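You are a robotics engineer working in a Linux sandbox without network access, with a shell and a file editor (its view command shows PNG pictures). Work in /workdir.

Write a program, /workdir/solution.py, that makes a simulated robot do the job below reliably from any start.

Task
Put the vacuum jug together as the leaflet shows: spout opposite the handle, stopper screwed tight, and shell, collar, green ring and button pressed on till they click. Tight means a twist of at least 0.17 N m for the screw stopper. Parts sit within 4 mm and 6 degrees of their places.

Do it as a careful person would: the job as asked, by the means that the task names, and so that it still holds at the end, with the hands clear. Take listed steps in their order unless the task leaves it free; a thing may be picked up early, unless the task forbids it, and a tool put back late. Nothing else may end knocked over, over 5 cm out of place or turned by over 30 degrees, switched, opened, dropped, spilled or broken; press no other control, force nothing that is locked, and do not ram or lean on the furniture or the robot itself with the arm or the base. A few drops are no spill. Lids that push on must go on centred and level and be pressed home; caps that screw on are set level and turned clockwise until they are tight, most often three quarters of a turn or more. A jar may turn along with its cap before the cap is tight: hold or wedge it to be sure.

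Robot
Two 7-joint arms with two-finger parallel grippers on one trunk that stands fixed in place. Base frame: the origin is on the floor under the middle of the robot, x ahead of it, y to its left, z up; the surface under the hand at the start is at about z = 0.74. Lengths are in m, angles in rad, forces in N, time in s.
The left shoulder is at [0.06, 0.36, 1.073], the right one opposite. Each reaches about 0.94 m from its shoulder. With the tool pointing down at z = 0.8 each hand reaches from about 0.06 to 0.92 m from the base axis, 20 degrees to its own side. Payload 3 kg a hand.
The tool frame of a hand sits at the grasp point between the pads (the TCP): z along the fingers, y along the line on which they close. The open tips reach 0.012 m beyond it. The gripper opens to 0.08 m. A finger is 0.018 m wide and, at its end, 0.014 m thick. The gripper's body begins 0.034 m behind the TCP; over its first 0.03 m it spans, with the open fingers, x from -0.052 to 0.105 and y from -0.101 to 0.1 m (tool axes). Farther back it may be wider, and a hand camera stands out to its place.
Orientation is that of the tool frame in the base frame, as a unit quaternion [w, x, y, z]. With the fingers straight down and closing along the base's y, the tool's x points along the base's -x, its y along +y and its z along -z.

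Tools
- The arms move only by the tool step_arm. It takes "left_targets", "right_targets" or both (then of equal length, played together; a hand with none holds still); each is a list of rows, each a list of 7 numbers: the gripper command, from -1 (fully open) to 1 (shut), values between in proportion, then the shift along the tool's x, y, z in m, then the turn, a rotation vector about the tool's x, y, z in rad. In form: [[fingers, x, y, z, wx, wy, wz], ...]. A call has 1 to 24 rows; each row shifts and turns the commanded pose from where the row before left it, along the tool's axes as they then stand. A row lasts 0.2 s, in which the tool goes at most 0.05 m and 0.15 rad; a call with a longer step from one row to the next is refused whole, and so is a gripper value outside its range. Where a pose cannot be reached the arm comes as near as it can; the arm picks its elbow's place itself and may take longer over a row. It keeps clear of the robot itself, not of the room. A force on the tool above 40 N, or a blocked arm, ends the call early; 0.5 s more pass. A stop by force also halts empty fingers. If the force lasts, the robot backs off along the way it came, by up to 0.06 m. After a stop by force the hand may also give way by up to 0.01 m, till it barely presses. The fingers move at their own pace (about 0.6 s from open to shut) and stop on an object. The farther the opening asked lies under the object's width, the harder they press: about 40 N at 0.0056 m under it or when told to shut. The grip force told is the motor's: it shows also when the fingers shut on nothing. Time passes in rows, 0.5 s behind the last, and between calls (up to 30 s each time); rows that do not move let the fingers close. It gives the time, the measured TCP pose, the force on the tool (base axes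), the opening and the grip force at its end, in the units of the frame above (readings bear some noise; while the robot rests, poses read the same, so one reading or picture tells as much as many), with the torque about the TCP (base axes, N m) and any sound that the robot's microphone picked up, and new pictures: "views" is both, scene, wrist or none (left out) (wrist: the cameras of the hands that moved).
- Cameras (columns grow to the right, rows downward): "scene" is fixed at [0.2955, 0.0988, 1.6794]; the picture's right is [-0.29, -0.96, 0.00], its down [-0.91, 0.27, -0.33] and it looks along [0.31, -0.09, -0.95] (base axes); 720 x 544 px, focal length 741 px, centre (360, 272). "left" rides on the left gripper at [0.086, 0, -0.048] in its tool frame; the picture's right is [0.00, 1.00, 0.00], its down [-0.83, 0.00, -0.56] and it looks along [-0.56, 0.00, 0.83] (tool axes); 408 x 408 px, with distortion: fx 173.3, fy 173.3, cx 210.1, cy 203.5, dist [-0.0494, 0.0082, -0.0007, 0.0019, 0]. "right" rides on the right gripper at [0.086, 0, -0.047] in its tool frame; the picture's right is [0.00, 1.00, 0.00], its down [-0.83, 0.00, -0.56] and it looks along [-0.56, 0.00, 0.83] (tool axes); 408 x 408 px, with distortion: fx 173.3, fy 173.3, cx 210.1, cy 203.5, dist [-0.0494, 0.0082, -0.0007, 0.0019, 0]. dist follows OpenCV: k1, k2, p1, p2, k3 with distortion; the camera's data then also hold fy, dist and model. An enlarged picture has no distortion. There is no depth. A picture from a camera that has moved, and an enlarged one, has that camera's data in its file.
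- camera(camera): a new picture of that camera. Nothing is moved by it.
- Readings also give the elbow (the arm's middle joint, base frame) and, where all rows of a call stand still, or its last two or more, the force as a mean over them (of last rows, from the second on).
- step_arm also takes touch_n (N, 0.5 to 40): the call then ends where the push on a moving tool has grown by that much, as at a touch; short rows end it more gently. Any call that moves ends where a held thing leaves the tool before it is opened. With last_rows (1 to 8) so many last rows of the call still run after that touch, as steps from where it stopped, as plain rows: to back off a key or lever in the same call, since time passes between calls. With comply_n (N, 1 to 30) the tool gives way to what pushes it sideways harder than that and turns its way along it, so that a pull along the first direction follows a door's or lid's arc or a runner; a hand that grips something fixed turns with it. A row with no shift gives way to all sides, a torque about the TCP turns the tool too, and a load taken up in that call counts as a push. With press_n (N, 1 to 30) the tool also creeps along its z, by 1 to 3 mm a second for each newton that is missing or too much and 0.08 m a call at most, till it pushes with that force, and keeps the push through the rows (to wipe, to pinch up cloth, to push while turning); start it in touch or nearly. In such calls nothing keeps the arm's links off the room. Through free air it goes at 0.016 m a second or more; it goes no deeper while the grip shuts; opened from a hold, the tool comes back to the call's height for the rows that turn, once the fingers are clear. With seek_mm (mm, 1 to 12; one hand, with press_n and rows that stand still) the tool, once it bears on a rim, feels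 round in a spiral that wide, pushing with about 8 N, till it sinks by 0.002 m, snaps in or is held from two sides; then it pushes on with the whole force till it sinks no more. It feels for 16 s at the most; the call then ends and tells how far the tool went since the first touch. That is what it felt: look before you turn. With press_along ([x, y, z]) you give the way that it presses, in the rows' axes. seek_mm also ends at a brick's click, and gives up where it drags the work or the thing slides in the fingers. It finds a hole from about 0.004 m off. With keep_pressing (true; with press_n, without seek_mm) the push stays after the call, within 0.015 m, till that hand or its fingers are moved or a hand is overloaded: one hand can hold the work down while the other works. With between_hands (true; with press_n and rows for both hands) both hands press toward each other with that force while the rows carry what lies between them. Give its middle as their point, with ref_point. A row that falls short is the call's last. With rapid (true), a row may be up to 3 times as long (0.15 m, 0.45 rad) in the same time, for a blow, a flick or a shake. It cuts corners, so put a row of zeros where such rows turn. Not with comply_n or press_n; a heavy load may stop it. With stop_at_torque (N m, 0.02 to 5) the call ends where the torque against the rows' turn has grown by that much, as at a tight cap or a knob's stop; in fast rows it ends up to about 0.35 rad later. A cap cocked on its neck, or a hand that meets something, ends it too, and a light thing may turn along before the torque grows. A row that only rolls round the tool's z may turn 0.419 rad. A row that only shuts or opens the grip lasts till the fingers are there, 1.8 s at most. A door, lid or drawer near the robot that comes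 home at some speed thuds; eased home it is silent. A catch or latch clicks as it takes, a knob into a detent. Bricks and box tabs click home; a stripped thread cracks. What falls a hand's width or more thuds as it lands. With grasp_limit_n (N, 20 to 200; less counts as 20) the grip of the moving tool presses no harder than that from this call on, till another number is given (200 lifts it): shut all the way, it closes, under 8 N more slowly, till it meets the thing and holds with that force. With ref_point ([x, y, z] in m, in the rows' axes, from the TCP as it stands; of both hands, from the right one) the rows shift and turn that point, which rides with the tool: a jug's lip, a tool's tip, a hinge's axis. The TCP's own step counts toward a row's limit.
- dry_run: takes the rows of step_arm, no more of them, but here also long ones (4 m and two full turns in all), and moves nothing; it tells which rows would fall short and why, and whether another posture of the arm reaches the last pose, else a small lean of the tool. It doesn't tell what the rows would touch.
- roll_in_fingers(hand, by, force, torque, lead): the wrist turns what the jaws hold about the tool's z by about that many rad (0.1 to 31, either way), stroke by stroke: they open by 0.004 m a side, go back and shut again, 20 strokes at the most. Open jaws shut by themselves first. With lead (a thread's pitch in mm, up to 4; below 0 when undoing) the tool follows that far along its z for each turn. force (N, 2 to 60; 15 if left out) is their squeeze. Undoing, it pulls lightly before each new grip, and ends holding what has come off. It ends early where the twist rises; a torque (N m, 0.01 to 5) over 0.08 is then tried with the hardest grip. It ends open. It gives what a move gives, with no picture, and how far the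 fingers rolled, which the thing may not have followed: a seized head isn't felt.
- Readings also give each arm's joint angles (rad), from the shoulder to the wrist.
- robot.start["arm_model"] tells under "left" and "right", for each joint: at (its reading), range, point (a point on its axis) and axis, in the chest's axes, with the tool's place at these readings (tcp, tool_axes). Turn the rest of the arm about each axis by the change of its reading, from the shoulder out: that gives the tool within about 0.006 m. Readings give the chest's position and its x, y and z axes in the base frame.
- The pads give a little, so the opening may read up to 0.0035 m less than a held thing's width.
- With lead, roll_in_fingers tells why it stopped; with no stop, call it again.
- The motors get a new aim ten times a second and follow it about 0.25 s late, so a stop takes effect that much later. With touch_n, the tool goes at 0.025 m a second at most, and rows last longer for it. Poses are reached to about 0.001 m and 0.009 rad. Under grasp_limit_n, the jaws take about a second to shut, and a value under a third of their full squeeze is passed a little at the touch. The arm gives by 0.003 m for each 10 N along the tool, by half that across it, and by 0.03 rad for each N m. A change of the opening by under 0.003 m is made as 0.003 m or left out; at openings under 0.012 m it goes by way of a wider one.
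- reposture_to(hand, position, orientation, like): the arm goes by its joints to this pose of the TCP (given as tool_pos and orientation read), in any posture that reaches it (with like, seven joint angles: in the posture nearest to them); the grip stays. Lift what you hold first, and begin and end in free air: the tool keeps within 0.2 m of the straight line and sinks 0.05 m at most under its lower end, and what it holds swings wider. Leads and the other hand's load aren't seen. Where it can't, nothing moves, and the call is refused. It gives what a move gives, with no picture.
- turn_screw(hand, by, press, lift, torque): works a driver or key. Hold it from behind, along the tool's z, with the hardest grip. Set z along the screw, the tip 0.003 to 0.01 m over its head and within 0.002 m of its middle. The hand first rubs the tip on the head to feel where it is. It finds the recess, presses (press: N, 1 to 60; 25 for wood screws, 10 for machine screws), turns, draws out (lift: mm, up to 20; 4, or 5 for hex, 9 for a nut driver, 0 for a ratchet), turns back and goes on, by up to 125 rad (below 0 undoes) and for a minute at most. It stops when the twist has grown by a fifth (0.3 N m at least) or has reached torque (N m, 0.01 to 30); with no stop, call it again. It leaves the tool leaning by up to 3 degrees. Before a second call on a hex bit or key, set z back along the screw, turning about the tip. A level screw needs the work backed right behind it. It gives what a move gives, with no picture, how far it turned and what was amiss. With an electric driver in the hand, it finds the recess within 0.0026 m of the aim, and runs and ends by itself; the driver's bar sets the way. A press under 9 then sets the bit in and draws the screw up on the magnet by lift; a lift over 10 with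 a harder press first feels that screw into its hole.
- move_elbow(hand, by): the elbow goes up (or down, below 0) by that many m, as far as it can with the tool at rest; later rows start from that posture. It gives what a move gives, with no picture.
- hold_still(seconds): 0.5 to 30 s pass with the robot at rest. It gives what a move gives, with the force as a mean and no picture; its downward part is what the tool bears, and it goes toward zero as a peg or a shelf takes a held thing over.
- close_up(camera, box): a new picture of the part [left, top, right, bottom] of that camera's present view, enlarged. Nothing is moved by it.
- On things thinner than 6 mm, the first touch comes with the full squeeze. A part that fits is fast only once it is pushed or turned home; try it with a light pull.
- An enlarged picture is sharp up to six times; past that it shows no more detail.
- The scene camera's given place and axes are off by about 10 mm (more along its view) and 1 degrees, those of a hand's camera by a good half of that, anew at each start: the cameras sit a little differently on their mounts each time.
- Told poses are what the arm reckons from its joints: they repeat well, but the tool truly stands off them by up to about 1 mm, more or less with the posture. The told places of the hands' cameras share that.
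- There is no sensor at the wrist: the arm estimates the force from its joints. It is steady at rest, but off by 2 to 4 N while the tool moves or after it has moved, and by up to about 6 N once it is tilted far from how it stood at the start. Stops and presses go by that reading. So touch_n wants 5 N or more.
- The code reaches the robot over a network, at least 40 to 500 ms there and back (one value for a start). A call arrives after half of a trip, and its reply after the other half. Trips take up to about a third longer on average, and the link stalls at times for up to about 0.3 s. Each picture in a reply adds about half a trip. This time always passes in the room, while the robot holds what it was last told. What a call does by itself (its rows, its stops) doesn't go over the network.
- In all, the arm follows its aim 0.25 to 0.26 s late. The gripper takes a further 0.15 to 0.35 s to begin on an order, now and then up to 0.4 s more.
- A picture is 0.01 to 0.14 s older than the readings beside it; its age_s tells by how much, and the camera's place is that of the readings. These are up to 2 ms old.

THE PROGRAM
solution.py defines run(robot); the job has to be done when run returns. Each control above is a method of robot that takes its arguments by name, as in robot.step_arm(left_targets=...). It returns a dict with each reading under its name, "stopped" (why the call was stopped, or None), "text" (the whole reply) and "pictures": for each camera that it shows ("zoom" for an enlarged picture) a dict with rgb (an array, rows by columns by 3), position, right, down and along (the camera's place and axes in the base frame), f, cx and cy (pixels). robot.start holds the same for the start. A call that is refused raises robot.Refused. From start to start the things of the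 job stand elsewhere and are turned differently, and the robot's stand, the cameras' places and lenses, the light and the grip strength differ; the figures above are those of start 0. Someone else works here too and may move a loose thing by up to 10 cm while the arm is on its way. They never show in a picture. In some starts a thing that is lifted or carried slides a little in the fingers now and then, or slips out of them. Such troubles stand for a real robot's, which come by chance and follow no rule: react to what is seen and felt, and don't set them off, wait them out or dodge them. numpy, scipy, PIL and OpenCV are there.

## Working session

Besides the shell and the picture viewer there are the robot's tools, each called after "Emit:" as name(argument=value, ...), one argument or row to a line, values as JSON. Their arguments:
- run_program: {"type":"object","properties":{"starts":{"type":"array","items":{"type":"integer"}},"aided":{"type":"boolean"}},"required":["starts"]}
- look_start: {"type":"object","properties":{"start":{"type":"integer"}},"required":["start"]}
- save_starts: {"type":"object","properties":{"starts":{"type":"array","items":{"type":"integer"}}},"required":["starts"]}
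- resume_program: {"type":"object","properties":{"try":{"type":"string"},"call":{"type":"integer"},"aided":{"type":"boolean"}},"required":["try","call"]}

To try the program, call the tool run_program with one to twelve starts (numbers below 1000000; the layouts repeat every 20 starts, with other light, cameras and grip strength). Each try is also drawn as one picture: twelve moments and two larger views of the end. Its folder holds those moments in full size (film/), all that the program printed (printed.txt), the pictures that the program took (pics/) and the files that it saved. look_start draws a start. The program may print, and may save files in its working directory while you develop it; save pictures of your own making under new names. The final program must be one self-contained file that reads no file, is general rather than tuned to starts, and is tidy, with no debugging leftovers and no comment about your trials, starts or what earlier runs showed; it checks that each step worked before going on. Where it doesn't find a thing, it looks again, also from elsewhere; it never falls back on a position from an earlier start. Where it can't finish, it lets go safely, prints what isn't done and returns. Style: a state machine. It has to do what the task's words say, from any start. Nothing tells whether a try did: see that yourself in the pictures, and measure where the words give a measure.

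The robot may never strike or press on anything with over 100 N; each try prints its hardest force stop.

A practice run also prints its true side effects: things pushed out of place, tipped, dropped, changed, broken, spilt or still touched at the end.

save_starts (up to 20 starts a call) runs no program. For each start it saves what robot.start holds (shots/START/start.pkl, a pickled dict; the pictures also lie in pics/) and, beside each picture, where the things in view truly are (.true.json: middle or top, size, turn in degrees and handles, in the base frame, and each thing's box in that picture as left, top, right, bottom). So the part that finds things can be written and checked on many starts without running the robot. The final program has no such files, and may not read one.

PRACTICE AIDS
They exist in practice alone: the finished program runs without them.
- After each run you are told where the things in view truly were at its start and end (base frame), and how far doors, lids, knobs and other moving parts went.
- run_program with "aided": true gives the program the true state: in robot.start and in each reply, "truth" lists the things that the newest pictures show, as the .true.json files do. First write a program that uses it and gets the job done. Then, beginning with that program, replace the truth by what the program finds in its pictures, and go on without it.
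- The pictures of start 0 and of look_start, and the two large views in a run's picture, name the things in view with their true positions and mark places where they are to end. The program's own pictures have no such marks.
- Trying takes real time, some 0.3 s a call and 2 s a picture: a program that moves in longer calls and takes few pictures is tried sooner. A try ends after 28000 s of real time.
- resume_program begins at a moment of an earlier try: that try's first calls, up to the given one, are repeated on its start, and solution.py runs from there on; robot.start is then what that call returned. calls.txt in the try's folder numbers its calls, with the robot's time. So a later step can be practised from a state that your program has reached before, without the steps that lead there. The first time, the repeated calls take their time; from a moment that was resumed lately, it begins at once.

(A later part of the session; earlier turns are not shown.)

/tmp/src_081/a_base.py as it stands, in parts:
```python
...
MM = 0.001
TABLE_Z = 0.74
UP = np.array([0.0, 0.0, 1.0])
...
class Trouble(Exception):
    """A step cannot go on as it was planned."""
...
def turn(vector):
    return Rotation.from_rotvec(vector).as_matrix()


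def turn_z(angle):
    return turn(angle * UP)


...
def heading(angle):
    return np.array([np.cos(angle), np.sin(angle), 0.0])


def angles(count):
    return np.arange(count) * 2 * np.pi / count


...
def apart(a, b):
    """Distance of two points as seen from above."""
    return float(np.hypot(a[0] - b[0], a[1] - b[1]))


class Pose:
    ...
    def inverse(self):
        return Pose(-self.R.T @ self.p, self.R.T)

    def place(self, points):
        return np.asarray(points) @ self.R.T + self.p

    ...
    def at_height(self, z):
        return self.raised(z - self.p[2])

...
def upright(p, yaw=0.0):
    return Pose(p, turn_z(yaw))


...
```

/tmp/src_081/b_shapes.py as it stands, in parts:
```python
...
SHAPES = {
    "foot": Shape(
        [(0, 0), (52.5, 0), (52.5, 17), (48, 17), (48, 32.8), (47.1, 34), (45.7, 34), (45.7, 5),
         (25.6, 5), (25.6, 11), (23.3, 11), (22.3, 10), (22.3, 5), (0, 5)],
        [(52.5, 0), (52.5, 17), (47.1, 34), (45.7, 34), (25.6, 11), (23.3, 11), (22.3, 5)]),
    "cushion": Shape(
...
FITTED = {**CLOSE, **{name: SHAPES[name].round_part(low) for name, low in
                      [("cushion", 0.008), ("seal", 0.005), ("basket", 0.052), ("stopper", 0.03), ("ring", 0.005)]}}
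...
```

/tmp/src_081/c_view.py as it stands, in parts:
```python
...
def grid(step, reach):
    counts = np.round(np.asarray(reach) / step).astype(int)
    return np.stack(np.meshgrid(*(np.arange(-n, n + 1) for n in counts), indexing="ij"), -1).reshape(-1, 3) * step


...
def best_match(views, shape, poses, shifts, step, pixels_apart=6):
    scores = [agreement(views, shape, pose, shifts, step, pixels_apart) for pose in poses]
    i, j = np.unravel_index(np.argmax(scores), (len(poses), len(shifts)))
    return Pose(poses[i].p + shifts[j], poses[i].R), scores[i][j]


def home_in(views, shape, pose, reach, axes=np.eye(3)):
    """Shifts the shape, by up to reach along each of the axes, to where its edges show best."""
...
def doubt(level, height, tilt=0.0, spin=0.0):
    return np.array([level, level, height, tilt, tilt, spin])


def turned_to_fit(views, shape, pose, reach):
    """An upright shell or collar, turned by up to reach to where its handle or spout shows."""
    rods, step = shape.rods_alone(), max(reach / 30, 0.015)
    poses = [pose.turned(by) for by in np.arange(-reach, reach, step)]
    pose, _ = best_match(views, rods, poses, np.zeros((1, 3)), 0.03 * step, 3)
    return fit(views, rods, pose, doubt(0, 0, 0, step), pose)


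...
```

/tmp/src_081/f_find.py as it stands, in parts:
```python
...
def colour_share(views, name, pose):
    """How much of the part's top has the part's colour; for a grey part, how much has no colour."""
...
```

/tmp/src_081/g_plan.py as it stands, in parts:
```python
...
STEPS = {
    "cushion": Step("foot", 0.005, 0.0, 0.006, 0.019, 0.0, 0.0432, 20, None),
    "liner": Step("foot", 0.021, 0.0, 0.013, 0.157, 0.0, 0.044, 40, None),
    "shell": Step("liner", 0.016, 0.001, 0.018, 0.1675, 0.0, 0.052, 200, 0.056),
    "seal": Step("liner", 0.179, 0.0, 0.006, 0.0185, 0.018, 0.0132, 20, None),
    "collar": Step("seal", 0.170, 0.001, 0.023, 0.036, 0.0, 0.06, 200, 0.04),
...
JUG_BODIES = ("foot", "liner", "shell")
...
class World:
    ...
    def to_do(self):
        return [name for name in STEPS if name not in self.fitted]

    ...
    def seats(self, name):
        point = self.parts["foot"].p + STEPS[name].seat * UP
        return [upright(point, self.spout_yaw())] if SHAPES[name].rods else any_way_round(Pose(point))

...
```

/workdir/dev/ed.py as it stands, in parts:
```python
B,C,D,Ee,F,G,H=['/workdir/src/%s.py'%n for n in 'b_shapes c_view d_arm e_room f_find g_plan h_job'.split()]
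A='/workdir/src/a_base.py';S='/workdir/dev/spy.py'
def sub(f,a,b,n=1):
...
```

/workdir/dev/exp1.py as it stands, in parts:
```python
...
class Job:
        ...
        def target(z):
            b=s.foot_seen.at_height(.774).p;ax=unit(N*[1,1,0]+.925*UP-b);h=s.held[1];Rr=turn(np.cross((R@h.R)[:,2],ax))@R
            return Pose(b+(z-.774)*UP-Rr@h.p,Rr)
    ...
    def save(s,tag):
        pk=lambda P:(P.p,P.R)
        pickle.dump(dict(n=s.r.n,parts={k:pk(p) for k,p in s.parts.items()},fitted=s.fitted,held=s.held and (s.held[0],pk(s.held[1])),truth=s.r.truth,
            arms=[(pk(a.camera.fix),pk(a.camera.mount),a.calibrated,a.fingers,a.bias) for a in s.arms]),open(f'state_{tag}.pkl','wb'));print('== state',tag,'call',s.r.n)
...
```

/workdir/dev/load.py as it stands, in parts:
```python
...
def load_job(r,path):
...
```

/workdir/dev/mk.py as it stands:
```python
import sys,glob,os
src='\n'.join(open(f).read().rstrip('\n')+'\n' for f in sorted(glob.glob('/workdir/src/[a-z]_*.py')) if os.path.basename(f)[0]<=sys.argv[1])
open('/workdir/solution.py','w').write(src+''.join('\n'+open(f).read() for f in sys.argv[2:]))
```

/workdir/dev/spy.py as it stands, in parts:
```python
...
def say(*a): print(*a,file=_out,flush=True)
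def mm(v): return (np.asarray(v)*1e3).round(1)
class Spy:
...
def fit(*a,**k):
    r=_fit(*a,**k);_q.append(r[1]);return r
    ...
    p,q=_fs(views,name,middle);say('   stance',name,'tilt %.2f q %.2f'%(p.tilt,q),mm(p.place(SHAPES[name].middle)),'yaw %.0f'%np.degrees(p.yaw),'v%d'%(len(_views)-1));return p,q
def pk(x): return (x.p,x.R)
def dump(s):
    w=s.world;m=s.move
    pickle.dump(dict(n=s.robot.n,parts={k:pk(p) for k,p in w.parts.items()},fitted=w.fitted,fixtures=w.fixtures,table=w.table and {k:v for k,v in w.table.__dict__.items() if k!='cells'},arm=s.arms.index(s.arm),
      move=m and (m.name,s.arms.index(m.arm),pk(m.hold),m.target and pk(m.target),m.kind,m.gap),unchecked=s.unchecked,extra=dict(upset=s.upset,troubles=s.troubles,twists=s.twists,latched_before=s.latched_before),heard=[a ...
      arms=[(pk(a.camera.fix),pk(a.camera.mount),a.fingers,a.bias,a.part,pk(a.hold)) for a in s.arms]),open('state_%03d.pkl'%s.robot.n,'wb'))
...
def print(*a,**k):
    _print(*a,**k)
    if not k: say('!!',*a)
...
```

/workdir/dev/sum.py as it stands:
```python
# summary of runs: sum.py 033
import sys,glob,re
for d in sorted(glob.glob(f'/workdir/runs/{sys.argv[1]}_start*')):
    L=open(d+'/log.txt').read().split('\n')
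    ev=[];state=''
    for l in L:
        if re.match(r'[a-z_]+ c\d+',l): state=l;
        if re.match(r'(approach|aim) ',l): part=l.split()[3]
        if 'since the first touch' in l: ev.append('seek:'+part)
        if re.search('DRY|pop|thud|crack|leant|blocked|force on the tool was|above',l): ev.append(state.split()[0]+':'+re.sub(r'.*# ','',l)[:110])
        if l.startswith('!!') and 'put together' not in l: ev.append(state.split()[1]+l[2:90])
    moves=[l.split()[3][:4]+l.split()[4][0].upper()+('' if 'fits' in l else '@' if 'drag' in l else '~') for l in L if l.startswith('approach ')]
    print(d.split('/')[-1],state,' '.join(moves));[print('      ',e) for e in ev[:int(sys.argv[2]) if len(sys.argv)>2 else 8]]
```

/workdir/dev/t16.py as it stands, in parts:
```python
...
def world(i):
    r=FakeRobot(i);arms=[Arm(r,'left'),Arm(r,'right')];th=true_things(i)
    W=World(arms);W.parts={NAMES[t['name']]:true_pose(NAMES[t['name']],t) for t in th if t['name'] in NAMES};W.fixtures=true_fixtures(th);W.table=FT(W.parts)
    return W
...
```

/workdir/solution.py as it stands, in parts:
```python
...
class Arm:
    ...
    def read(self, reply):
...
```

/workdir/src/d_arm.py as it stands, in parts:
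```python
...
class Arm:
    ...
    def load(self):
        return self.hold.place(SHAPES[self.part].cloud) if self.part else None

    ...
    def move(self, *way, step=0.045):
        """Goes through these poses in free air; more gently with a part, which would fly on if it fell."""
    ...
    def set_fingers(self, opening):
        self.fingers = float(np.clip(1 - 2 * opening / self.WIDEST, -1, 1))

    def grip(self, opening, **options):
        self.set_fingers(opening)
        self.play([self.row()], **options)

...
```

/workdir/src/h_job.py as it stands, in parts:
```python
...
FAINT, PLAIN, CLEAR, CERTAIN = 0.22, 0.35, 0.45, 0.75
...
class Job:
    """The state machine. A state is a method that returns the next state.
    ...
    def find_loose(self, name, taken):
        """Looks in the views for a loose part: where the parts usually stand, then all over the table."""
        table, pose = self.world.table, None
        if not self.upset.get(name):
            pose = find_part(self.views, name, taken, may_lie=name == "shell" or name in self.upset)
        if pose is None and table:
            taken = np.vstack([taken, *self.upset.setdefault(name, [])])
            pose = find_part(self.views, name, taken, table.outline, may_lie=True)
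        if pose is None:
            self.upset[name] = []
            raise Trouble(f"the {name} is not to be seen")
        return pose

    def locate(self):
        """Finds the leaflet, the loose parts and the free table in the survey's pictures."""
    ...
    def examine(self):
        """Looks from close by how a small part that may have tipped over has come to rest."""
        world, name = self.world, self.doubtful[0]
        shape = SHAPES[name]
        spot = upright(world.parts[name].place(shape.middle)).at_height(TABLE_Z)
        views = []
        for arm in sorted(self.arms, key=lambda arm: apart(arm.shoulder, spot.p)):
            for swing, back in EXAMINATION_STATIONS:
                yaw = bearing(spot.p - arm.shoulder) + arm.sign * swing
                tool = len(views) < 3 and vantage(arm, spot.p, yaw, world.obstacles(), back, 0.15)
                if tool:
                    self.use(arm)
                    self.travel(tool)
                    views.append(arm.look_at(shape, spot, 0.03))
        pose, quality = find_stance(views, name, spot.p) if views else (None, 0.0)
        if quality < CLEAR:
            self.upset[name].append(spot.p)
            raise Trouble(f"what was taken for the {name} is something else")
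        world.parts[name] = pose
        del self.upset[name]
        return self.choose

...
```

```bash
cd /workdir && cp solution.py /tmp/final_087.py && python3 - <<'EOF'
import glob,os,json,numpy as np
from PIL import Image,ImageDraw
d='runs/087_start318'
L=[l.split() for l in open(d+'/calls.txt').read().strip().split('\n')]
cu=[int(l[0]) for l in L if l[-1]=='close_up']
fs=sorted(glob.glob(d+'/pics/*_zoom.png'));print(len(fs),len(cu))
print(cu[-12:])
print(' '.join('%s/%s:%s'%(l[0],l[1],l[-1][:4]) for l in L[cu[-6]-1:cu[-1]+3]))
W=Image.new('RGB',(1280,320))
for i,f in enumerate(fs[-4:]): W.paste(Image.open(f).convert('RGB').resize((320,320)),(i*320,0))
W.save('v/s318.png')
EOF
sed -n 1,188p src/f_find.py
```

```text
82 82
[238, 239, 241, 242, 261, 263, 264, 269, 271, 276, 280, 286]
264/458.6:clos 265/463.8:step 266/465.4:move 267/465.7:dry_ 268/471.0:step 269/471.2:clos 270/474.2:step 271/474.4:clos 272/476.0:step 273/478.4:step 274/480.0:step 275/481.6:step 276/481.9:clos 277/482.4:dry_ 278/488.1:step 279/489.1:step 280/489.4:clos 281/491.9:step 282/493.2:step 283/494.6:step 284/496.7:step 285/498.7:step 286/499.0:clos 287/500.7:step 288/502.2:step 289/504.3:step

# ---------------------------------------------------------------- finding things

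WORKPLACE = np.array([[0.2, -0.54], [0.86, 0.42]])
HUES = {"cushion": (21, 9), "seal": (211, 16), "ring": (128, 32), "button": (3, 9)}
SEARCH_ORDER = ["seal", "ring", "button", "cushion", "shell", "liner", "collar", "stopper", "basket"]
HANDLE_ROLL = 2.06

# How a part may lie: the tilts of its axis, each with how far from its base it is then gripped.
TIPPED = {
    "cushion": {1.571: 0.012},
    "liner": {1.571: 0.1575},
    "shell": {1.571: 0.1694},
    "seal": {1.571: 0.011, np.pi: -0.0005},
    "collar": {1.571: 0.026, np.pi: 0.01},
    "basket": {1.459: 0.068},
    "stopper": {1.571: 0.027, 1.232: 0.027, np.pi: 0.019},
    "ring": {1.571: 0.01, np.pi: -0.0035},
    "button": {1.0: 0.014, 1.571: 0.014, np.pi: 0.007},
}


def resting(name, middle, yaw, tilt):
    """A part on the table with its axis tilted toward yaw."""
    R = turn_z(yaw) @ turn([0, tilt, 0])
    return on_table(name, Pose(middle - R @ SHAPES[name].middle, R))


def cells(area, size):
    """The middles of the squares that cover an area of the table, in rows and columns."""
    steps = [np.arange(low + size / 2, high + size / 2 - 1e-6, size) for low, high in area.T]
    x, y = np.meshgrid(*steps, indexing="ij")
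    return np.stack([x, y, np.full_like(x, TABLE_Z)], -1)


def best_views(views, point, count):
    """The nearest views that show this point."""
    shown = [view for view in views if view.clear[view.index(view.project(point))]]
    return sorted(shown, key=lambda view: np.linalg.norm(view.pose.p - point))[:count]


def scan(views, shape, poses_at, area, size, step):
    """The shape's best match in each square of the area, the likeliest first."""
    found = []
    for middle in cells(area, size).reshape(-1, 3):
        near = best_views(views, middle, 4)
        if near:
            found.append(best_match(near, shape, poses_at(middle), grid(step, [size / 2, size / 2, 0]), step))
    return [pose for pose, _ in sorted(found, key=lambda match: -match[1])]


def colour_share(views, name, pose):
    """How much of the part's top has the part's colour; for a grey part, how much has no colour."""
    shape = SHAPES[name]
    top = circle(shape.radius - 4 * MM, shape.height - MM, 5 * MM)[0]
    shares = []
    for view in views:
        hsv, seen = view.colours(pose.place(top))
        hue, slack = HUES.get(name, (0, 0))
        right = (np.abs((hsv[:, 0] - hue + 180) % 360 - 180) < slack) & (hsv[:, 1] > 0.2) if slack else hsv[:, 1] < 0.45
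        shares += right[seen].tolist()
    return np.mean(shares) if shares else 0.0


def find_leaflet(views):
    area = np.array([[0.5, -0.4], [1.1, 0.4]])
    found = scan(views, LEAFLET, lambda p: [upright(p, yaw) for yaw in np.arange(-0.6, 0.61, 0.06)], area, 0.2, 0.01)
    poses = [pose.turned(by) for pose in found[:3] for by in (-0.03, 0, 0.03)]
    return best_match(views, LEAFLET, poses, grid(0.005, [0.015, 0.015, 0]), 0.006)[0]


def find_part(views, name, taken, area=WORKPLACE, step=4 * MM, base=0.0, may_lie=False):
    """The likeliest pose of a part in the area, or None.

    taken: points that other things take up. base: how high over the table the part stands.
    """
    whole, body = SHAPES[name], SHAPES[name].round_part()
    searches = [scan(views, body, lambda p: [upright(p + base * UP)], area, 15 * step, step)]
    for tilt in [tilt for tilt in TIPPED.get(name, ()) if may_lie and tilt < 3][:1]:
        coarse = max(body.span / 8, 5 * MM)
        searches.append(scan(views, body, lambda p: [resting(name, p, yaw, tilt) for yaw in angles(24)],
                             area, 0.17, coarse))
    rated = []
    for found in searches:
        enough = len(rated) + 12
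        for pose in found:
            middle, lies = pose.place(body.middle), pose.stance == LYING
            near = best_views(views, middle, 5)
            if len(rated) == enough:
                break
            occupied = np.hypot(*(taken - middle).T[:2]).min() < 0.8 * body.radius
            if not near or occupied or colour_share(near, name, pose) < 0.3:
                continue
            shape = whole if lies and name == "shell" else body
            if lies:
                poses = [resting(name, middle, bearing(pose.axis) + by, pose.tilt).turned(roll)
                         for by in np.arange(-0.15, 0.16, 0.05) for roll in (HANDLE_ROLL, -HANDLE_ROLL)]
                pose, _ = best_match(near, shape, poses, grid(0.003, [0.012, 0.012, 0]), 0.003)
            pose, quality = fit(near, shape, pose, doubt(step, 0, 0, 0.03 * lies), Pose(middle))
            shown = agreement(near, body, pose, np.zeros((1, 3)), 0.7 * step, 3)[0]
            rated.append(((quality + shown) / 2 * min(1, len(near) / 2), pose))
    score, pose = max(rated, key=lambda match: match[0], default=(0, None))
    if score < 0.3:
        return None
    if whole.rods and pose.stance == STANDING:
        pose, _ = turned_to_fit(best_views(views, pose.place(body.middle), 5), whole, pose, np.pi)
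    return pose


def find_stance(views, name, middle):
    """How a part stands, lies or leans on something near this point, by enlarged views; and how well that fits."""
    body, rated = SHAPES[name].round_part(), []
    leanings = [0.25] + [np.pi - 0.25] * (np.pi in TIPPED[name])
    for tilt in (0.0, *TIPPED[name], *leanings):
        turned, free = 0 < tilt < np.pi, tilt in leanings
        at, yaw = middle, 0.0
        for step, reach, turns in ((2.5 * MM, 0.018, angles(36)), (MM, 0.003, np.arange(-0.12, 0.13, 0.03))):
            poses = [resting(name, at, yaw + by, tilt) for by in (turns if turned else [0.0])]
            pose, _ = best_match(views, body, poses, grid(step, [reach, reach, 0]), step, 10)
            at, yaw = pose.place(body.middle), bearing(pose.axis)
        for _ in range(1 + 2 * free):
            pose, _ = fit(views, body, pose, doubt(MM, 2 * MM * free, 0.06 * free, 0.03 * turned), Pose(at))
        qualities = [fit([view], body, home_in([view], body, pose, [2 * MM, 2 * MM, 0]),
                         doubt(0.5 * MM, 0.5 * MM, 0.01, 0.01), Pose(at))[1] for view in views]
        rated.append((pose, np.mean(qualities) - 0.1 * free))
    pose, quality = max(rated, key=lambda match: match[1])
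    return turned_to_fit(views, SHAPES[name], pose, np.pi)[0] if SHAPES[name].rods else pose, quality


class TableMap:
    """Where the table is bare, and where things stand on it that are no part of the job."""
    AREA = np.array([[0.1, -0.85], [1.1, 0.6]])
    CELL = 0.005
    SLICE, TALLEST = 0.085, 0.175

    def __init__(self, views, parts, known):
        """The views must hide the known things, whose points are given."""
        self.cells = cells(self.AREA, self.CELL)
        among = np.vstack([line(a.p, b.p, 0.01) for a, b in itertools.combinations(parts, 2)])
        among[:, 2] = TABLE_Z
        plain = [self.like_table(view, among) for view in views]
        beside_known = cKDTree(known[:, :2]).query(self.cells[..., :2], distance_upper_bound=0.015)[0] < 1
        bare, seen = self.votes(views, plain, 0.0)
        table = max(self.patches((bare > seen / 3) | beside_known, 13), key=np.sum)
        rows, cols = (np.flatnonzero(table.sum(axis) > 40) for axis in (1, 0))
        self.outline = self.cells[rows[[0, -1]], cols[[0, -1]], :2]
        whole = cv2.morphologyEx(table.astype(np.uint8), cv2.MORPH_CLOSE, np.ones((5, 5), np.uint8))
        self.room = np.minimum(cv2.distanceTransform(whole, cv2.DIST_L2, 3) * self.CELL, self.margin(self.cells))
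        bare, seen = self.votes(views, plain, self.SLICE)
        self.foreign = np.zeros((0, 3))
        for patch in self.patches((bare == 0) & (seen >= 2) & ~beside_known & (self.margin(self.cells) > 0.12), 4):
            if patch.sum() > 300:
                solid = cv2.erode(cv2.dilate(patch.astype(np.uint8), np.ones((11, 11))), np.ones((9, 9)))
                wall = self.cells[solid > cv2.erode(solid, np.ones((3, 3)))][::2]
                roof = self.cells[::3, ::3][solid[::3, ::3] > 0] + self.TALLEST * UP
                walls = [wall + z * UP for z in np.linspace(0.03, self.TALLEST, 8)]
                self.foreign = np.vstack([self.foreign, roof, *walls])

    @staticmethod
    def patches(mask, least_width):
        wide = cv2.morphologyEx(mask.astype(np.uint8), cv2.MORPH_OPEN, np.ones((least_width,) * 2, np.uint8))
        count, labels = cv2.connectedComponents(wide)
        return [labels == label for label in range(1, count)]

    @staticmethod
    def like_table(view, among):
        at = view.index(view.project(among))
        samples = view.tone[at][view.clear[at] > 0]
        if len(samples) < 50:
            return None
        ratio = np.log(view.tone / np.median(samples, axis=0))
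        light = ratio.mean(2)
        tint = np.abs(ratio - light[..., None]).max(2)
        rough = np.linalg.norm(np.concatenate(view.slopes(), 2), axis=2)
        return (tint < 0.035) & (np.abs(light + 0.05) < 0.3) & (cv2.blur(rough, (3, 3)) < 2.5 * view.faint)

    def votes(self, views, plain, height):
        """For each cell: how many views show the table behind it, and how many show it at all."""
        bare = seen = 0
        for view, mask in zip(views, plain):
            if mask is not None:
                at = view.index(view.project(self.cells + height * UP))
                bare, seen = bare + (mask[at] & view.clear[at]), seen + view.clear[at]
        return bare, seen

    def margin(self, points):
        """How far inside the table's edge the points lie."""
        return np.minimum(points[..., :2] - self.outline[0], self.outline[1] - points[..., :2]).min(-1)
```

View /workdir/v/s318.png

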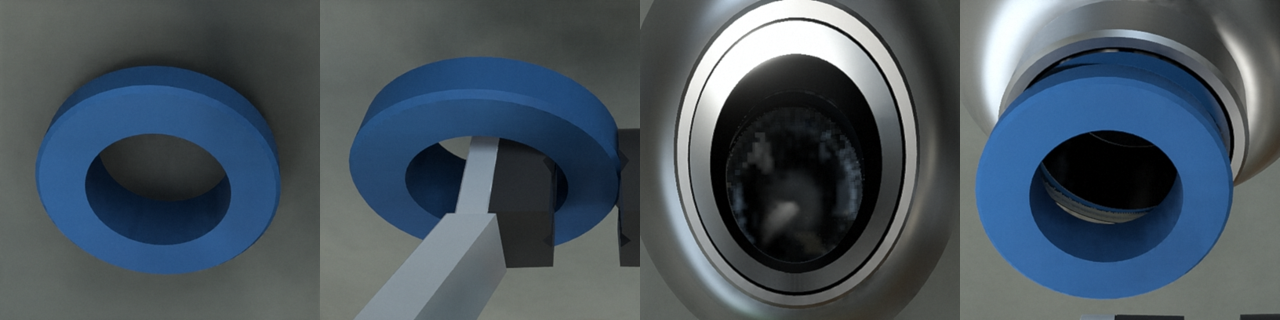

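```bash
cd /workdir && python3 - <<'EOF'
def sub(f,a,b):
    f='/workdir/src/'+f;s=open(f).read();assert s.count(a)==1,(s.count(a),a);open(f,'w').write(s.replace(a,b))
sub('f_find.py','''def find_stance(views, name, middle):
''','''def borne_out(views, shape, pose):
    """How well the views, each on its own, show the shape at about this pose."""
    return np.mean([fit([view], shape, home_in([view], shape, pose, [2 * MM, 2 * MM, 0]),
                        doubt(0.5 * MM, 0.5 * MM, 0.01, 0.01), Pose(pose.place(shape.middle)))[1] for view in views])


def find_stance(views, name, middle):
''')
sub('f_find.py','''        qualities = [fit([view], body, home_in([view], body, pose, [2 * MM, 2 * MM, 0]),
                         doubt(0.5 * MM, 0.5 * MM, 0.01, 0.01), Pose(at))[1] for view in views]
        rated.append((pose, np.mean(qualities) - 0.1 * free))
    pose, quality = max(rated, key=lambda match: match[1])
    return turned_to_fit(views, SHAPES[name], pose, np.pi)[0] if SHAPES[name].rods else pose, quality
''','''        rated.append((pose, borne_out(views, body, pose) - 0.1 * free))
    return max(rated, key=lambda match: match[1])


def find_perch(views, name, seat):
    """How a part that has fallen on the jug rests there, near its seat; and how well that fits."""
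    shape, middle, rated = FITTED[name], SHAPES[name].middle, []
    shifts = grid(3 * MM, [0.021, 0.021, 0.018]) + seat + middle + 0.015 * UP
    for tilt in np.arange(0, 1.7, 0.2):
        poses = [Pose(R=turn_z(yaw) @ turn([0, tilt, 0])) @ Pose(-middle) for yaw in angles(int(24 * np.sin(tilt)) + 1)]
        pose, _ = best_match(views, shape, poses, shifts, 3 * MM, 12)
        for _ in range(3):
            pose = home_in(views, shape, pose, [2 * MM] * 3)
            pose, _ = fit(views, shape, pose, doubt(MM, MM, 0.06), Pose(pose.place(shape.middle)))
        rated.append((pose, borne_out(views, shape, pose) * (colour_share(views, name, pose) > 0.5)))
    return max(rated, key=lambda match: match[1])
''')
sub('h_job.py','''        """Looks in the views for a loose part: where the parts usually stand, then all over the table."""
''','''        """Looks in the views for a loose part: where the parts usually stand, then all over the table.

        A small part that is nowhere on the table may have fallen on the jug, and is to be examined there.
        """
''')
sub('h_job.py','''        if pose is None:
            self.upset[name] = []
            raise Trouble(f"the {name} is not to be seen")
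        return pose
''','''        if pose is None:
            self.upset[name] = []
            if not (table and name == self.world.to_do[0] and name in self.doubtful):
                raise Trouble(f"the {name} is not to be seen")
        return pose or self.world.seats(name)[0]
''')
sub('h_job.py','''        shape = SHAPES[name]
        spot = upright(world.parts[name].place(shape.middle)).at_height(TABLE_Z)
        views = []
''','''        shape, pose, views = SHAPES[name], world.parts[name], []
        on_jug = apart(pose.p, world.parts["foot"].p) < 0.02
        spot = world.seats(name)[0] if on_jug else upright(pose.place(shape.middle)).at_height(TABLE_Z)
''')
sub('h_job.py','''        pose, quality = find_stance(views, name, spot.p) if views else (None, 0.0)
        if quality < CLEAR:
            self.upset[name].append(spot.p)
            raise Trouble(f"what was taken for the {name} is something else")
        world.parts[name] = pose
''','''        pose, quality = (find_perch if on_jug else find_stance)(views, name, spot.p) if views else (None, 0.0)
        if quality < CLEAR:
            self.upset[name].append(spot.p)
            raise Trouble(f"the {name} is not where it was thought to be")
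        world.parts[name] = turned_to_fit(views, shape, pose, np.pi)[0] if shape.rods else pose
''')
f='/workdir/dev/spy.py';s=open(f).read()
s=s.replace("def pk(x):","""_fp=find_perch
def find_perch(views,name,seat):
    t=_time.process_time();p,q=_fp(views,name,seat);say('   perch',name,'tilt %.2f q %.2f'%(p.tilt,q),mm(p.p-seat),'n%d v%d %.0fs'%(len(views),len(_views)-1,_time.process_time()-t));return p,q
def pk(x):""",1);open(f,'w').write(s)
EOF
sed -n 22,66p src/b_shapes.py; python3 dev/mk.py h dev/spy.py; awk 'length>120' src/*.py
```

```text
class Shape:
    """A solid of revolution, perhaps with a handle or a spout.

    outline: the closed section, anticlockwise in (radius, height).
    rims: the circles of the outline that show as edges.
    bends: smooth circles of it, which show only against the background.
    rods: (from, to, radius) of what stands out from the side; a bare edge has radius 0.
    """
    CELL = 0.25 * MM

    def __init__(self, outline, rims, bends=(), rods=()):
        self.outline = np.array(outline) * MM
        self.rims = np.array(rims) * MM
        self.bends = [outline.index(bend) for bend in bends]
        self.rods = [(np.array(a) * MM, np.array(b) * MM, r * MM) for a, b, r in rods]
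        self.radius, self.height = self.outline.max(0)
        self.span = np.hypot(self.radius, self.height / 2)
        self.middle = self.height / 2 * UP
        solid = np.zeros((int(self.height / self.CELL) + 5, int(self.radius / self.CELL) + 4), np.uint8)
        cv2.fillPoly(solid, [np.round(self.outline / self.CELL + [0, 2]).astype(np.int32)], 1)
        self.solid = cv2.erode(solid, np.ones((3, 3), np.uint8)).astype(bool)
        self.hull = np.vstack([circle(r, z, 6 * MM)[0] for r, z in self.outline])
        skin = [point for a, b in zip(self.outline, self.outline[1:]) if b[1] >= a[1] for point in line(a, b, 12 * MM)]
        self.cloud = np.vstack([self.hull, *(circle(r, z, 7 * MM)[0] for r, z in skin),
                                *(line(a, b, 7 * MM) + r * side for a, b, r in self.rods
                                  for side in np.vstack([np.eye(3), -np.eye(3)]))])
        self.zone, self.body = (-1.0, 1.0), True

    def round_part(self, low=-MM, high=None):
        """The same shape, of which only the round body between two heights counts."""
        part, high = copy.copy(self), high or self.height + MM
        part.zone, part.middle, part.rods = (low, high), (low + high) / 2 * UP, []
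        part.hull = self.hull[(self.hull[:, 2] >= low) & (self.hull[:, 2] <= high)]
        return part

    def rods_alone(self, count=None):
        part = copy.copy(self)
        part.body, part.rods = False, self.rods[:count]
        return part

    @property
    def extent(self):
        return self.cloud if self.rods else self.hull

    def hidden(self, points, eye):
```

Emit:
run_program(
  starts=[318],
)

```text
start 318: the program ran to its end; ended at 1383 s after 752 calls; force stops 0; side effects: none; picture: runs/088_start318/film.png
truly, at the start (base frame, m): jug foot middle [0.46, -0.024, 0.757], turned 168.0 degrees; liner cushion middle [0.428, -0.173, 0.748], turned 87.0 degrees; mirrored flask liner middle [0.499, 0.178, 0.822], turned -17.0 degrees; neck seal middle [0.555, -0.284, 0.747], turned 174.0 degrees; tea leaf basket middle [0.361, -0.205, 0.781], turned 11.0 degrees; steel jug shell middle [0.355, 0.203, 0.781], turned 174.0 degrees; spout collar middle [0.535, -0.162, 0.763], turned 125.0 degrees; screw stopper middle [0.299, 0.056, 0.762], turned 26.0 degrees; marker ring middle [0.331, -0.285, 0.745], turned -70.0 degrees; pouring button middle [0.252, -0.238, 0.751], turned -41.0 degrees; oval serving board middle [0.568, -0.56, 0.832], turned -90.0 degrees; oval serving board middle [0.626, -0.56, 0.832], turned -90.0 degrees; oval serving board middle [0.684, -0.56, 0.832], turned -90.0 degrees; board holder middle [0.654, -0.56, 0.777], turned -90.0 degrees; oval serving board middle [0.742, -0.56, 0.832], turned -90.0 degrees
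truly, at the end (base frame, m): jug foot middle [0.458, -0.022, 0.757], turned 126.0 degrees; mirrored flask liner middle [0.459, -0.022, 0.843], turned -97.0 degrees; neck seal middle [0.459, -0.021, 0.926], turned 112.0 degrees; tea leaf basket middle [0.459, -0.021, 0.924], turned -10.0 degrees; steel jug shell middle [0.481, -0.013, 0.84], turned -157.0 degrees; spout collar middle [0.449, -0.026, 0.934], turned -158.0 degrees; screw stopper middle [0.458, -0.022, 0.96], turned -16.0 degrees; marker ring middle [0.458, -0.022, 0.98], turned -48.0 degrees; pouring button middle [0.458, -0.022, 0.984], turned -141.0 degrees; oval serving board middle [0.568, -0.56, 0.832], turned -90.0 degrees; oval serving board middle [0.626, -0.56, 0.832], turned -90.0 degrees; oval serving board middle [0.684, -0.56, 0.832], turned -90.0 degrees
approach: the liner is no longer where it was
pick: the shell has left the fingers
aim: the shell has left the fingers
aim: the shell has left the fingers
The jug is put together.
calls 752 MB 313
```

```bash
cd /workdir && python3 dev/sum.py 088 | head -1; grep -n -B1 "^approach.* seal" runs/088_start318/log.txt | cut -c1-100; cat > dev/x42.py <<'EOF'

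def run(robot):
    import glob
    r=Spy(robot)
    f=[f for f in sorted(glob.glob('/workdir/runs/088_start318/state_*.pkl')) if pickle.load(open(f,'rb'))['fitted'][-1]=='shell'][0]
    j=load_job(r,f)
    j.troubles=2;j.jug_lost=True;j.upset={'seal':[]};j.move=None;j.unchecked=None
    for a in j.arms: a.set_fingers(a.opening);a.bias=np.zeros(3);a.read(r.start)
    j.arm=min(j.arms,key=lambda a:apart(a.pose.p,j.world.parts['foot'].p))
    try: j.run()
    finally: pickle.dump(_joints,open('joints.pkl','wb'));pickle.dump(_views,open('views.pkl','wb'))
EOF
python3 dev/mk.py h dev/spy.py dev/load.py dev/x42.py
```

```text
088_start318 finish c750 t1376 baskR~ buttL~ cushR lineL lineL shelL~ shelL~ shelL shelL@ shelL~ shelL shelL~ shelL sealR collR baskR stopL ringL buttL
190-choose c470 t933
191:approach c470 t933 seal right fits gap 16 lean 0.00
```

Emit:
resume_program(
  try="087_start318",
  call=288,
)

```text
start 318: the program ran to its end; ended at 1086 s after 342 calls; force stops 0; side effects: none; picture: runs/089_start318/film.png
truly, at the start (base frame, m): jug foot middle [0.46, -0.024, 0.757], turned 168.0 degrees; liner cushion middle [0.428, -0.173, 0.748], turned 87.0 degrees; mirrored flask liner middle [0.499, 0.178, 0.822], turned -17.0 degrees; neck seal middle [0.555, -0.284, 0.747], turned 174.0 degrees; tea leaf basket middle [0.361, -0.205, 0.781], turned 11.0 degrees; steel jug shell middle [0.355, 0.203, 0.781], turned 174.0 degrees; spout collar middle [0.535, -0.162, 0.763], turned 125.0 degrees; screw stopper middle [0.299, 0.056, 0.762], turned 26.0 degrees; marker ring middle [0.331, -0.285, 0.745], turned -70.0 degrees; pouring button middle [0.252, -0.238, 0.751], turned -41.0 degrees; oval serving board middle [0.568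, -0.56, 0.832], turned -90.0 degrees; oval serving board middle [0.626, -0.56, 0.832], turned -90.0 degrees; oval serving board middle [0.684, -0.56, 0.832], turned -90.0 degrees; board holder middle [0.654, -0.56, 0.777], turned -90.0 degrees; oval serving board middle [0.742, -0.56, 0.832], turned -90.0 degrees
truly, at the end (base frame, m): jug foot middle [0.46, -0.024, 0.757], turned 105.0 degrees; steel jug shell middle [0.484, -0.021, 0.84], turned -173.0 degrees; spout collar middle [0.45, -0.025, 0.934], turned -173.0 degrees; screw stopper middle [0.46, -0.024, 0.96], turned -37.0 degrees; marker ring middle [0.46, -0.024, 0.98], turned -43.0 degrees; pouring button middle [0.46, -0.024, 0.984], turned -142.0 degrees; oval serving board middle [0.568, -0.56, 0.832], turned -90.0 degrees; oval serving board middle [0.626, -0.56, 0.832], turned -90.0 degrees; oval serving board middle [0.684, -0.56, 0.832], turned -90.0 degrees
aim: the ring has left the fingers
The jug is put together.
```

```bash
cd /workdir && sed -n 1,34p runs/089_start318/log.txt | cut -c1-190; grep -A14 "ring has left" runs/089_start318/log.txt | cut -c1-190
```

```text
survey c3 t504
locate c24 t540
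    foot[459 -25] cush[459 -25] line[459 -25] shel[459 -25] seal[459 -25] ring[ 329 -286] butt[ 281 -210] coll[ 483 -238] stop[298  56] bask[ 300 -127]
choose c24 t540
examine c24 t540
   perch seal tilt 0.22 q 0.76 [4.8 3.3 5.6] n3 v10 4s
choose c32 t580
approach c32 t580 seal right fits gap 30 lean 0.00
   measure seal [-0.1 -0.  -0.4] z184.2 tilt 0.216 q 0.84 0.84 0.77 0.84 0.79 v12
   descend 35.3 short -0.3 F-0.8
   hold [ 0.  -0.   0.4] [16.5 -5.9  0. ] w12.3 q 0.74 v13
carry c42 t599
aim c43 t599 seal right fits gap 30 lean 0.01
   measure liner [-0.1 -0.6  0.1] z21.1 tilt 0.000 q 0.97 0.97 0.74 0.97 0.72 v15
insert c47 t606
   hold [ 0.  -0.   0.1] [-1.   1.9 -0. ] w12.3 q 0.60 v16
   lined [ 0.1 -0.1  1. ] [0.4 2.3]
   descend 12.8 short 1.8 F7.2
release c51 t612
   letgo calls 2 w19.9 of 13.2
inspect c53 t616
   measure seal [-0.6 -0.1 -2.7] z179.3 tilt 0.009 q 0.87 0.87 0.71 0.77 0.92 v18
   yaw shell -109.9 d-0.8 q 0.98 v19
choose c58 t620
approach c58 t620 collar right fits gap 30 lean 0.00
   measure collar [ 1.2 -0.2 -0.9] z-0.9 tilt 0.000 q 0.68 0.68 0.69 0.64 0.75 v21
   yaw collar 129.7 d-2.3 q 0.78 v22
   descend 34.8 short -0.0 F-1.3
   hold [-0.   0.1  0.1] [ 0.7  0.3 -0.5] w59.5 q 0.75 0.69 v23
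carry c70 t639
aim c71 t639 collar right fits gap 30 lean 0.01
   measure seal [ 0.1  0.  -0.2] z178.8 tilt 0.000 q 0.90 0.90 0.72 0.91 0.89 v25
insert c77 t652
   hold [-0. -0.  0.] [ 0.1  0.8 -0.4] w59.5 q 0.76 0.67 v26
!! aim: the ring has left the fingers
recover c241 t915
survey c244 t919
locate c264 t953
    foot[460 -22] cush[460 -22] line[460 -22] shel[460 -22] seal[460 -22] coll[460 -22] bask[460 -22] stop[460 -22] ring[ 334 -276] butt[ 281 -210]
choose c264 t953
examine c264 t953
   stance ring tilt 0.00 q 0.96 [ 334.6 -275.5  745.5] yaw 0 v69
choose c271 t977
approach c271 t977 ring left fits gap 26 lean 0.00
   measure ring [1.6 1.4 0.2] z0.2 tilt 0.000 q 0.90 0.90 0.68 0.90 0.83 v71
   descend 35.1 short 0.0 F1.4
   hold [-0.   0.3 -0.4] [-3.4  5.4  0. ] w44.8 q 0.83 v72
carry c286 t1005
aim c287 t1005 ring left fits gap 30 lean 0.01
```

```bash
cd /workdir && cat > dev/x43.py <<'EOF'

MOST_TIME=9000
_insert=Job.insert;_dropped=set()
def insert(s):
    name,arm=s.move.name,s.arm
    if name in JUG_BODIES or name=='seal' or name in _dropped: return _insert(s)
    _dropped.add(name);s.troubles=0
    big=s.world.parts['foot'].p[1]>0
    off=(0.010 if big else 0.005)*heading(1.0+len(_dropped))
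    goal=Pose(s.move.target.p+off+(STEPS[name].entry+0.012)*UP,s.move.target.R)
    arm.move(goal@arm.hold.inverse(),step=0.01)
    say('   DROP',name,mm(off))
    arm.grip(min(arm.width+0.016,0.08))
    raise Trouble('not dropped')
Job.insert=insert
EOF
python3 dev/mk.py h dev/spy.py dev/x43.py
```

```text
(no output)
```

Emit:
run_program(
  starts=[313,305],
)

```text
start 313: the program ran to its end; ended at 795 s after 445 calls; force stops 0; side effects: vj foot is still touched; picture: runs/090_start313/film.png
truly, at the start (base frame, m): jug foot middle [0.541, -0.098, 0.757], turned -11.0 degrees; liner cushion middle [0.589, -0.223, 0.748], turned -177.0 degrees; mirrored flask liner middle [0.664, 0.144, 0.822], turned -57.0 degrees; neck seal middle [0.537, 0.08, 0.747], turned -172.0 degrees; tea leaf basket middle [0.456, -0.281, 0.781], turned 107.0 degrees; steel jug shell middle [0.437, 0.277, 0.781], turned 26.0 degrees; spout collar middle [0.386, 0.022, 0.763], turned 177.0 degrees; screw stopper middle [0.426, -0.127, 0.762], turned 59.0 degrees; marker ring middle [0.653, -0.123, 0.745], turned -76.0 degrees; pouring button middle [0.732, -0.02, 0.751], turned -122.0 degrees; oval serving board middle [0.668, -0.46, 0.832], turned -90.0 degrees; oval serving board middle [0.726, -0.46, 0.832], turned -90.0 degrees; oval serving board middle [0.784, -0.46, 0.832], turned -90.0 degrees; board holder middle [0.754, -0.46, 0.777], turned -90.0 degrees; oval serving board middle [0.842, -0.46, 0.832], turned -90.0 degrees
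truly, at the end (base frame, m): jug foot middle [0.452, -0.599, 1.174], turned -82.0 degrees; liner cushion middle [0.453, -0.599, 1.173], turned 170.0 degrees; mirrored flask liner middle [0.664, 0.144, 0.822], turned -57.0 degrees; neck seal middle [0.537, 0.08, 0.747], turned -172.0 degrees; tea leaf basket middle [0.456, -0.281, 0.781], turned 107.0 degrees; steel jug shell middle [0.437, 0.277, 0.781], turned 26.0 degrees; spout collar middle [0.386, 0.022, 0.763], turned 177.0 degrees; screw stopper middle [0.426, -0.127, 0.762], turned 59.0 degrees; marker ring middle [0.484, -0.428, 0.745], turned 124.0 degrees; pouring button middle [0.732, -0.02, 0.751], turned -122.0 degrees; oval serving board middle [0.668, -0.46, 0.832], turned -90.0 degrees
aim: the jug is no longer where it was
insert: the cushion has left the fingers
inspect: the cushion is not to be seen in the jug
locate: the jug is not to be seen
locate: the jug is not to be seen
locate: the jug is not to be seen
locate: the jug is not to be seen
locate: the jug is not to be seen
locate: the jug is not to be seen
locate: the jug is not to be seen
locate: the jug is not to be seen
locate: the jug is not to be seen
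locate: the jug is not to be seen
locate: the jug is not to be seen
locate: the jug is not to be seen
locate: the jug is not to be seen
Not done: the cushion is not fitted.
Not done: the liner is not fitted.
Not done: the shell is not fitted.
Not done: the seal is not fitted.
Not done: the collar is not fitted.
Not done: the basket is not fitted.
Not done: the stopper is not fitted.
Not done: the ring is not fitted.
Not done: the button is not fitted.
calls 445 MB 314

start 305: the program ran to its end; ended at 1181 s after 470 calls; force stops 11, the hardest at 47 N; side effects: bs drainer was pushed out of place; vj foot is still touched; picture: runs/090_start305/film.png
truly, at the start (base frame, m): jug foot middle [0.491, 0.087, 0.757], turned 1.0 degrees; liner cushion middle [0.622, 0.073, 0.748], turned 16.0 degrees; mirrored flask liner middle [0.518, 0.235, 0.822], turned 73.0 degrees; neck seal middle [0.365, 0.09, 0.747], turned -3.0 degrees; tea leaf basket middle [0.39, -0.106, 0.781], turned -142.0 degrees; steel jug shell middle [0.352, 0.226, 0.781], turned 108.0 degrees; spout collar middle [0.547, -0.042, 0.763], turned -179.0 degrees; screw stopper middle [0.449, -0.221, 0.762], turned 120.0 degrees; marker ring middle [0.301, -0.122, 0.745], turned -171.0 degrees; pouring button middle [0.381, 0.026, 0.751], turned 70.0 degrees; oval serving board middle [0.568, -0.46, 0.832], turned -90.0 degrees; oval serving board middle [0.626, -0.46, 0.832], turned -90.0 degrees; oval serving board middle [0.684, -0.46, 0.832], turned -90.0 degrees; oval serving board middle [0.742, -0.46, 0.832], turned -90.0 degrees; board holder middle [0.654, -0.46, 0.777], turned -90.0 degrees; jug leaflet middle [0.82, 0.029, 0.873], turned -75.0 degrees
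truly, at the end (base frame, m): jug foot middle [0.45, 0.6, 1.176], turned 87.0 degrees; liner cushion middle [0.45, 0.6, 1.172], turned 21.0 degrees; mirrored flask liner middle [0.518, 0.235, 0.822], turned 73.0 degrees; neck seal middle [0.365, 0.09, 0.747], turned -3.0 degrees; tea leaf basket middle [0.39, -0.106, 0.781], turned -142.0 degrees; steel jug shell middle [0.352, 0.226, 0.781], turned 108.0 degrees; spout collar middle [0.547, -0.042, 0.763], turned -179.0 degrees; screw stopper middle [0.449, -0.221, 0.762], turned 120.0 degrees; marker ring middle [0.301, -0.122, 0.745], turned -171.0 degrees; pouring button middle [0.381, 0.026, 0.751], turned 70.0 degrees
insert: the cushion has left the fingers
inspect: the cushion is not to be seen in the jug
examine: the right arm did not get where it was sent
examine: the right arm did not get where it was sent
examine: the right arm did not get where it was sent
examine: the right arm did not get where it was sent
examine: the right arm did not get where it was sent
examine: the cushion is not where it was thought to be
examine: the right arm did not get where it was sent
examine: the right arm did not get where it was sent
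examine: the right arm did not get where it was sent
examine: the right arm did not get where it was sent
examine: the right arm did not get where it was sent
examine: the right arm did not get where it was sent
examine: the right arm did not get where it was sent
Not done: the cushion is not fitted.
Not done: the liner is not fitted.
Not done: the shell is not fitted.
Not done: the seal is not fitted.
Not done: the collar is not fitted.
Not done: the basket is not fitted.
Not done: the stopper is not fitted.
Not done: the ring is not fitted.
Not done: the button is not fitted.
calls 470 MB 320
```

```bash
cd /workdir && grep -n -A34 "DROP" runs/090_start305/log.txt | cut -c1-200 | grep -v "^[0-9]*-choose\|^[0-9]*-survey\|^[0-9]*-locate" | head -28; grep -o "cush\[[^]]*\]/*" runs/090_start305/log.txt | tr '\n' ' '; python3 - <<'EOF'
import pickle,glob,numpy as np
d=pickle.load(open(sorted(glob.glob('/workdir/runs/090_start305/state_*.pkl'))[-1],'rb'))
print(d['table']['outline']);f=d['table']['foreign'];print(f.min(0),f.max(0))
J=pickle.load(open('/workdir/runs/090_start305/joints.pkl','rb'))
import re
for l in open('/workdir/runs/090_start305/log.txt'):
    m=re.match(r'\s+# (\d+) .*force',l)
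    if m: print([ (j[0],j[2]) for j in J if j[0]==int(m.group(1))],end=' ')
EOF
```

```text
15:   DROP cushion [-4.2  9.1  0. ]
16-!! insert: the cushion has left the fingers
17-recover c86 t174
18-inspect c89 t183
19-   measure cushion None q 0.15 0.15 0.22 v31
20-!! inspect: the cushion is not to be seen in the jug
21-recover c92 t186
23-   UNWIND right [ 0.5  -0.26  1.23] [ 0.22 -0.37  0.01  2.06 -0.02  1.4   0.64]
25-    foot[359 211] seal[364  90] ring[ 300 -122] butt[380  26] cush[ 576 -385]/ shel[ 605 -510] line[517 234] coll[556 -41] stop[ 448 -220] bask[ 389 -105]
27-examine c119 t240
28-      # 120 ['stopped in row 15 (right hand): the force on the tool passed its limit at 40 N (the readings are from after the stop)'] z180.0 F-0.6 w79.9
29-!! examine: the right arm did not get where it was sent
30-recover c120 t269
33-    foot[359 211] seal[364  89] ring[ 300 -123] butt[380  25] cush[ 579 -386]/ shel[ 728 -386]/ line[517 234] coll[556 -42] stop[ 449 -220] bask[ 389 -105]
35-examine c142 t304
36-      # 145 ['stopped in row 12 (right hand): the force on the tool passed its limit at 40 N (the readings are from after the stop)'] z177.2 F1.2 w79.9
37-!! examine: the right arm did not get where it was sent
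38-recover c145 t336
41-    foot[358 196] seal[364  88] ring[ 301 -123] butt[380  25] cush[ 571 -346]/ shel[ 708 -353] line[518 234] coll[556 -43] stop[ 449 -221] bask[ 390 -106]
43-examine c169 t373
44-      # 176 ['stopped in row 4 (right hand): the force on the tool passed its limit at 40 N (the readings are from after the stop)'] z128.0 F1.4 w79.9
45-!! examine: the right arm did not get where it was sent
46-recover c176 t412
49-    foot[358 196] seal[364  89] ring[ 300 -122] butt[380  26] cush[ 575 -378]/ shel[ 735 -386]/ line[517 234] coll[556 -41] stop[ 448 -220] bask[ 389 -105]
cush[621  71] cush[ 576 -385]/ cush[ 579 -386]/ cush[ 571 -346]/ cush[ 575 -378]/ cush[ 740 -411]/ cush[746 249] cush[ 705 -334] cush[ 637 -392] cush[ 655 -378] cush[ 691 -336] cush[ 634 -371]/ cush[ 637 -372]/ cush[ 696 -329] [[ 0.2175 -0.4075]
 [ 0.8725  0.3675]]Traceback (most recent call last):
  File "<stdin>", line 3, in <module>
    return umr_minimum(a, axis, None, out, keepdims, initial, where)
ValueError: zero-size array to reduction operation minimum which has no identity
```

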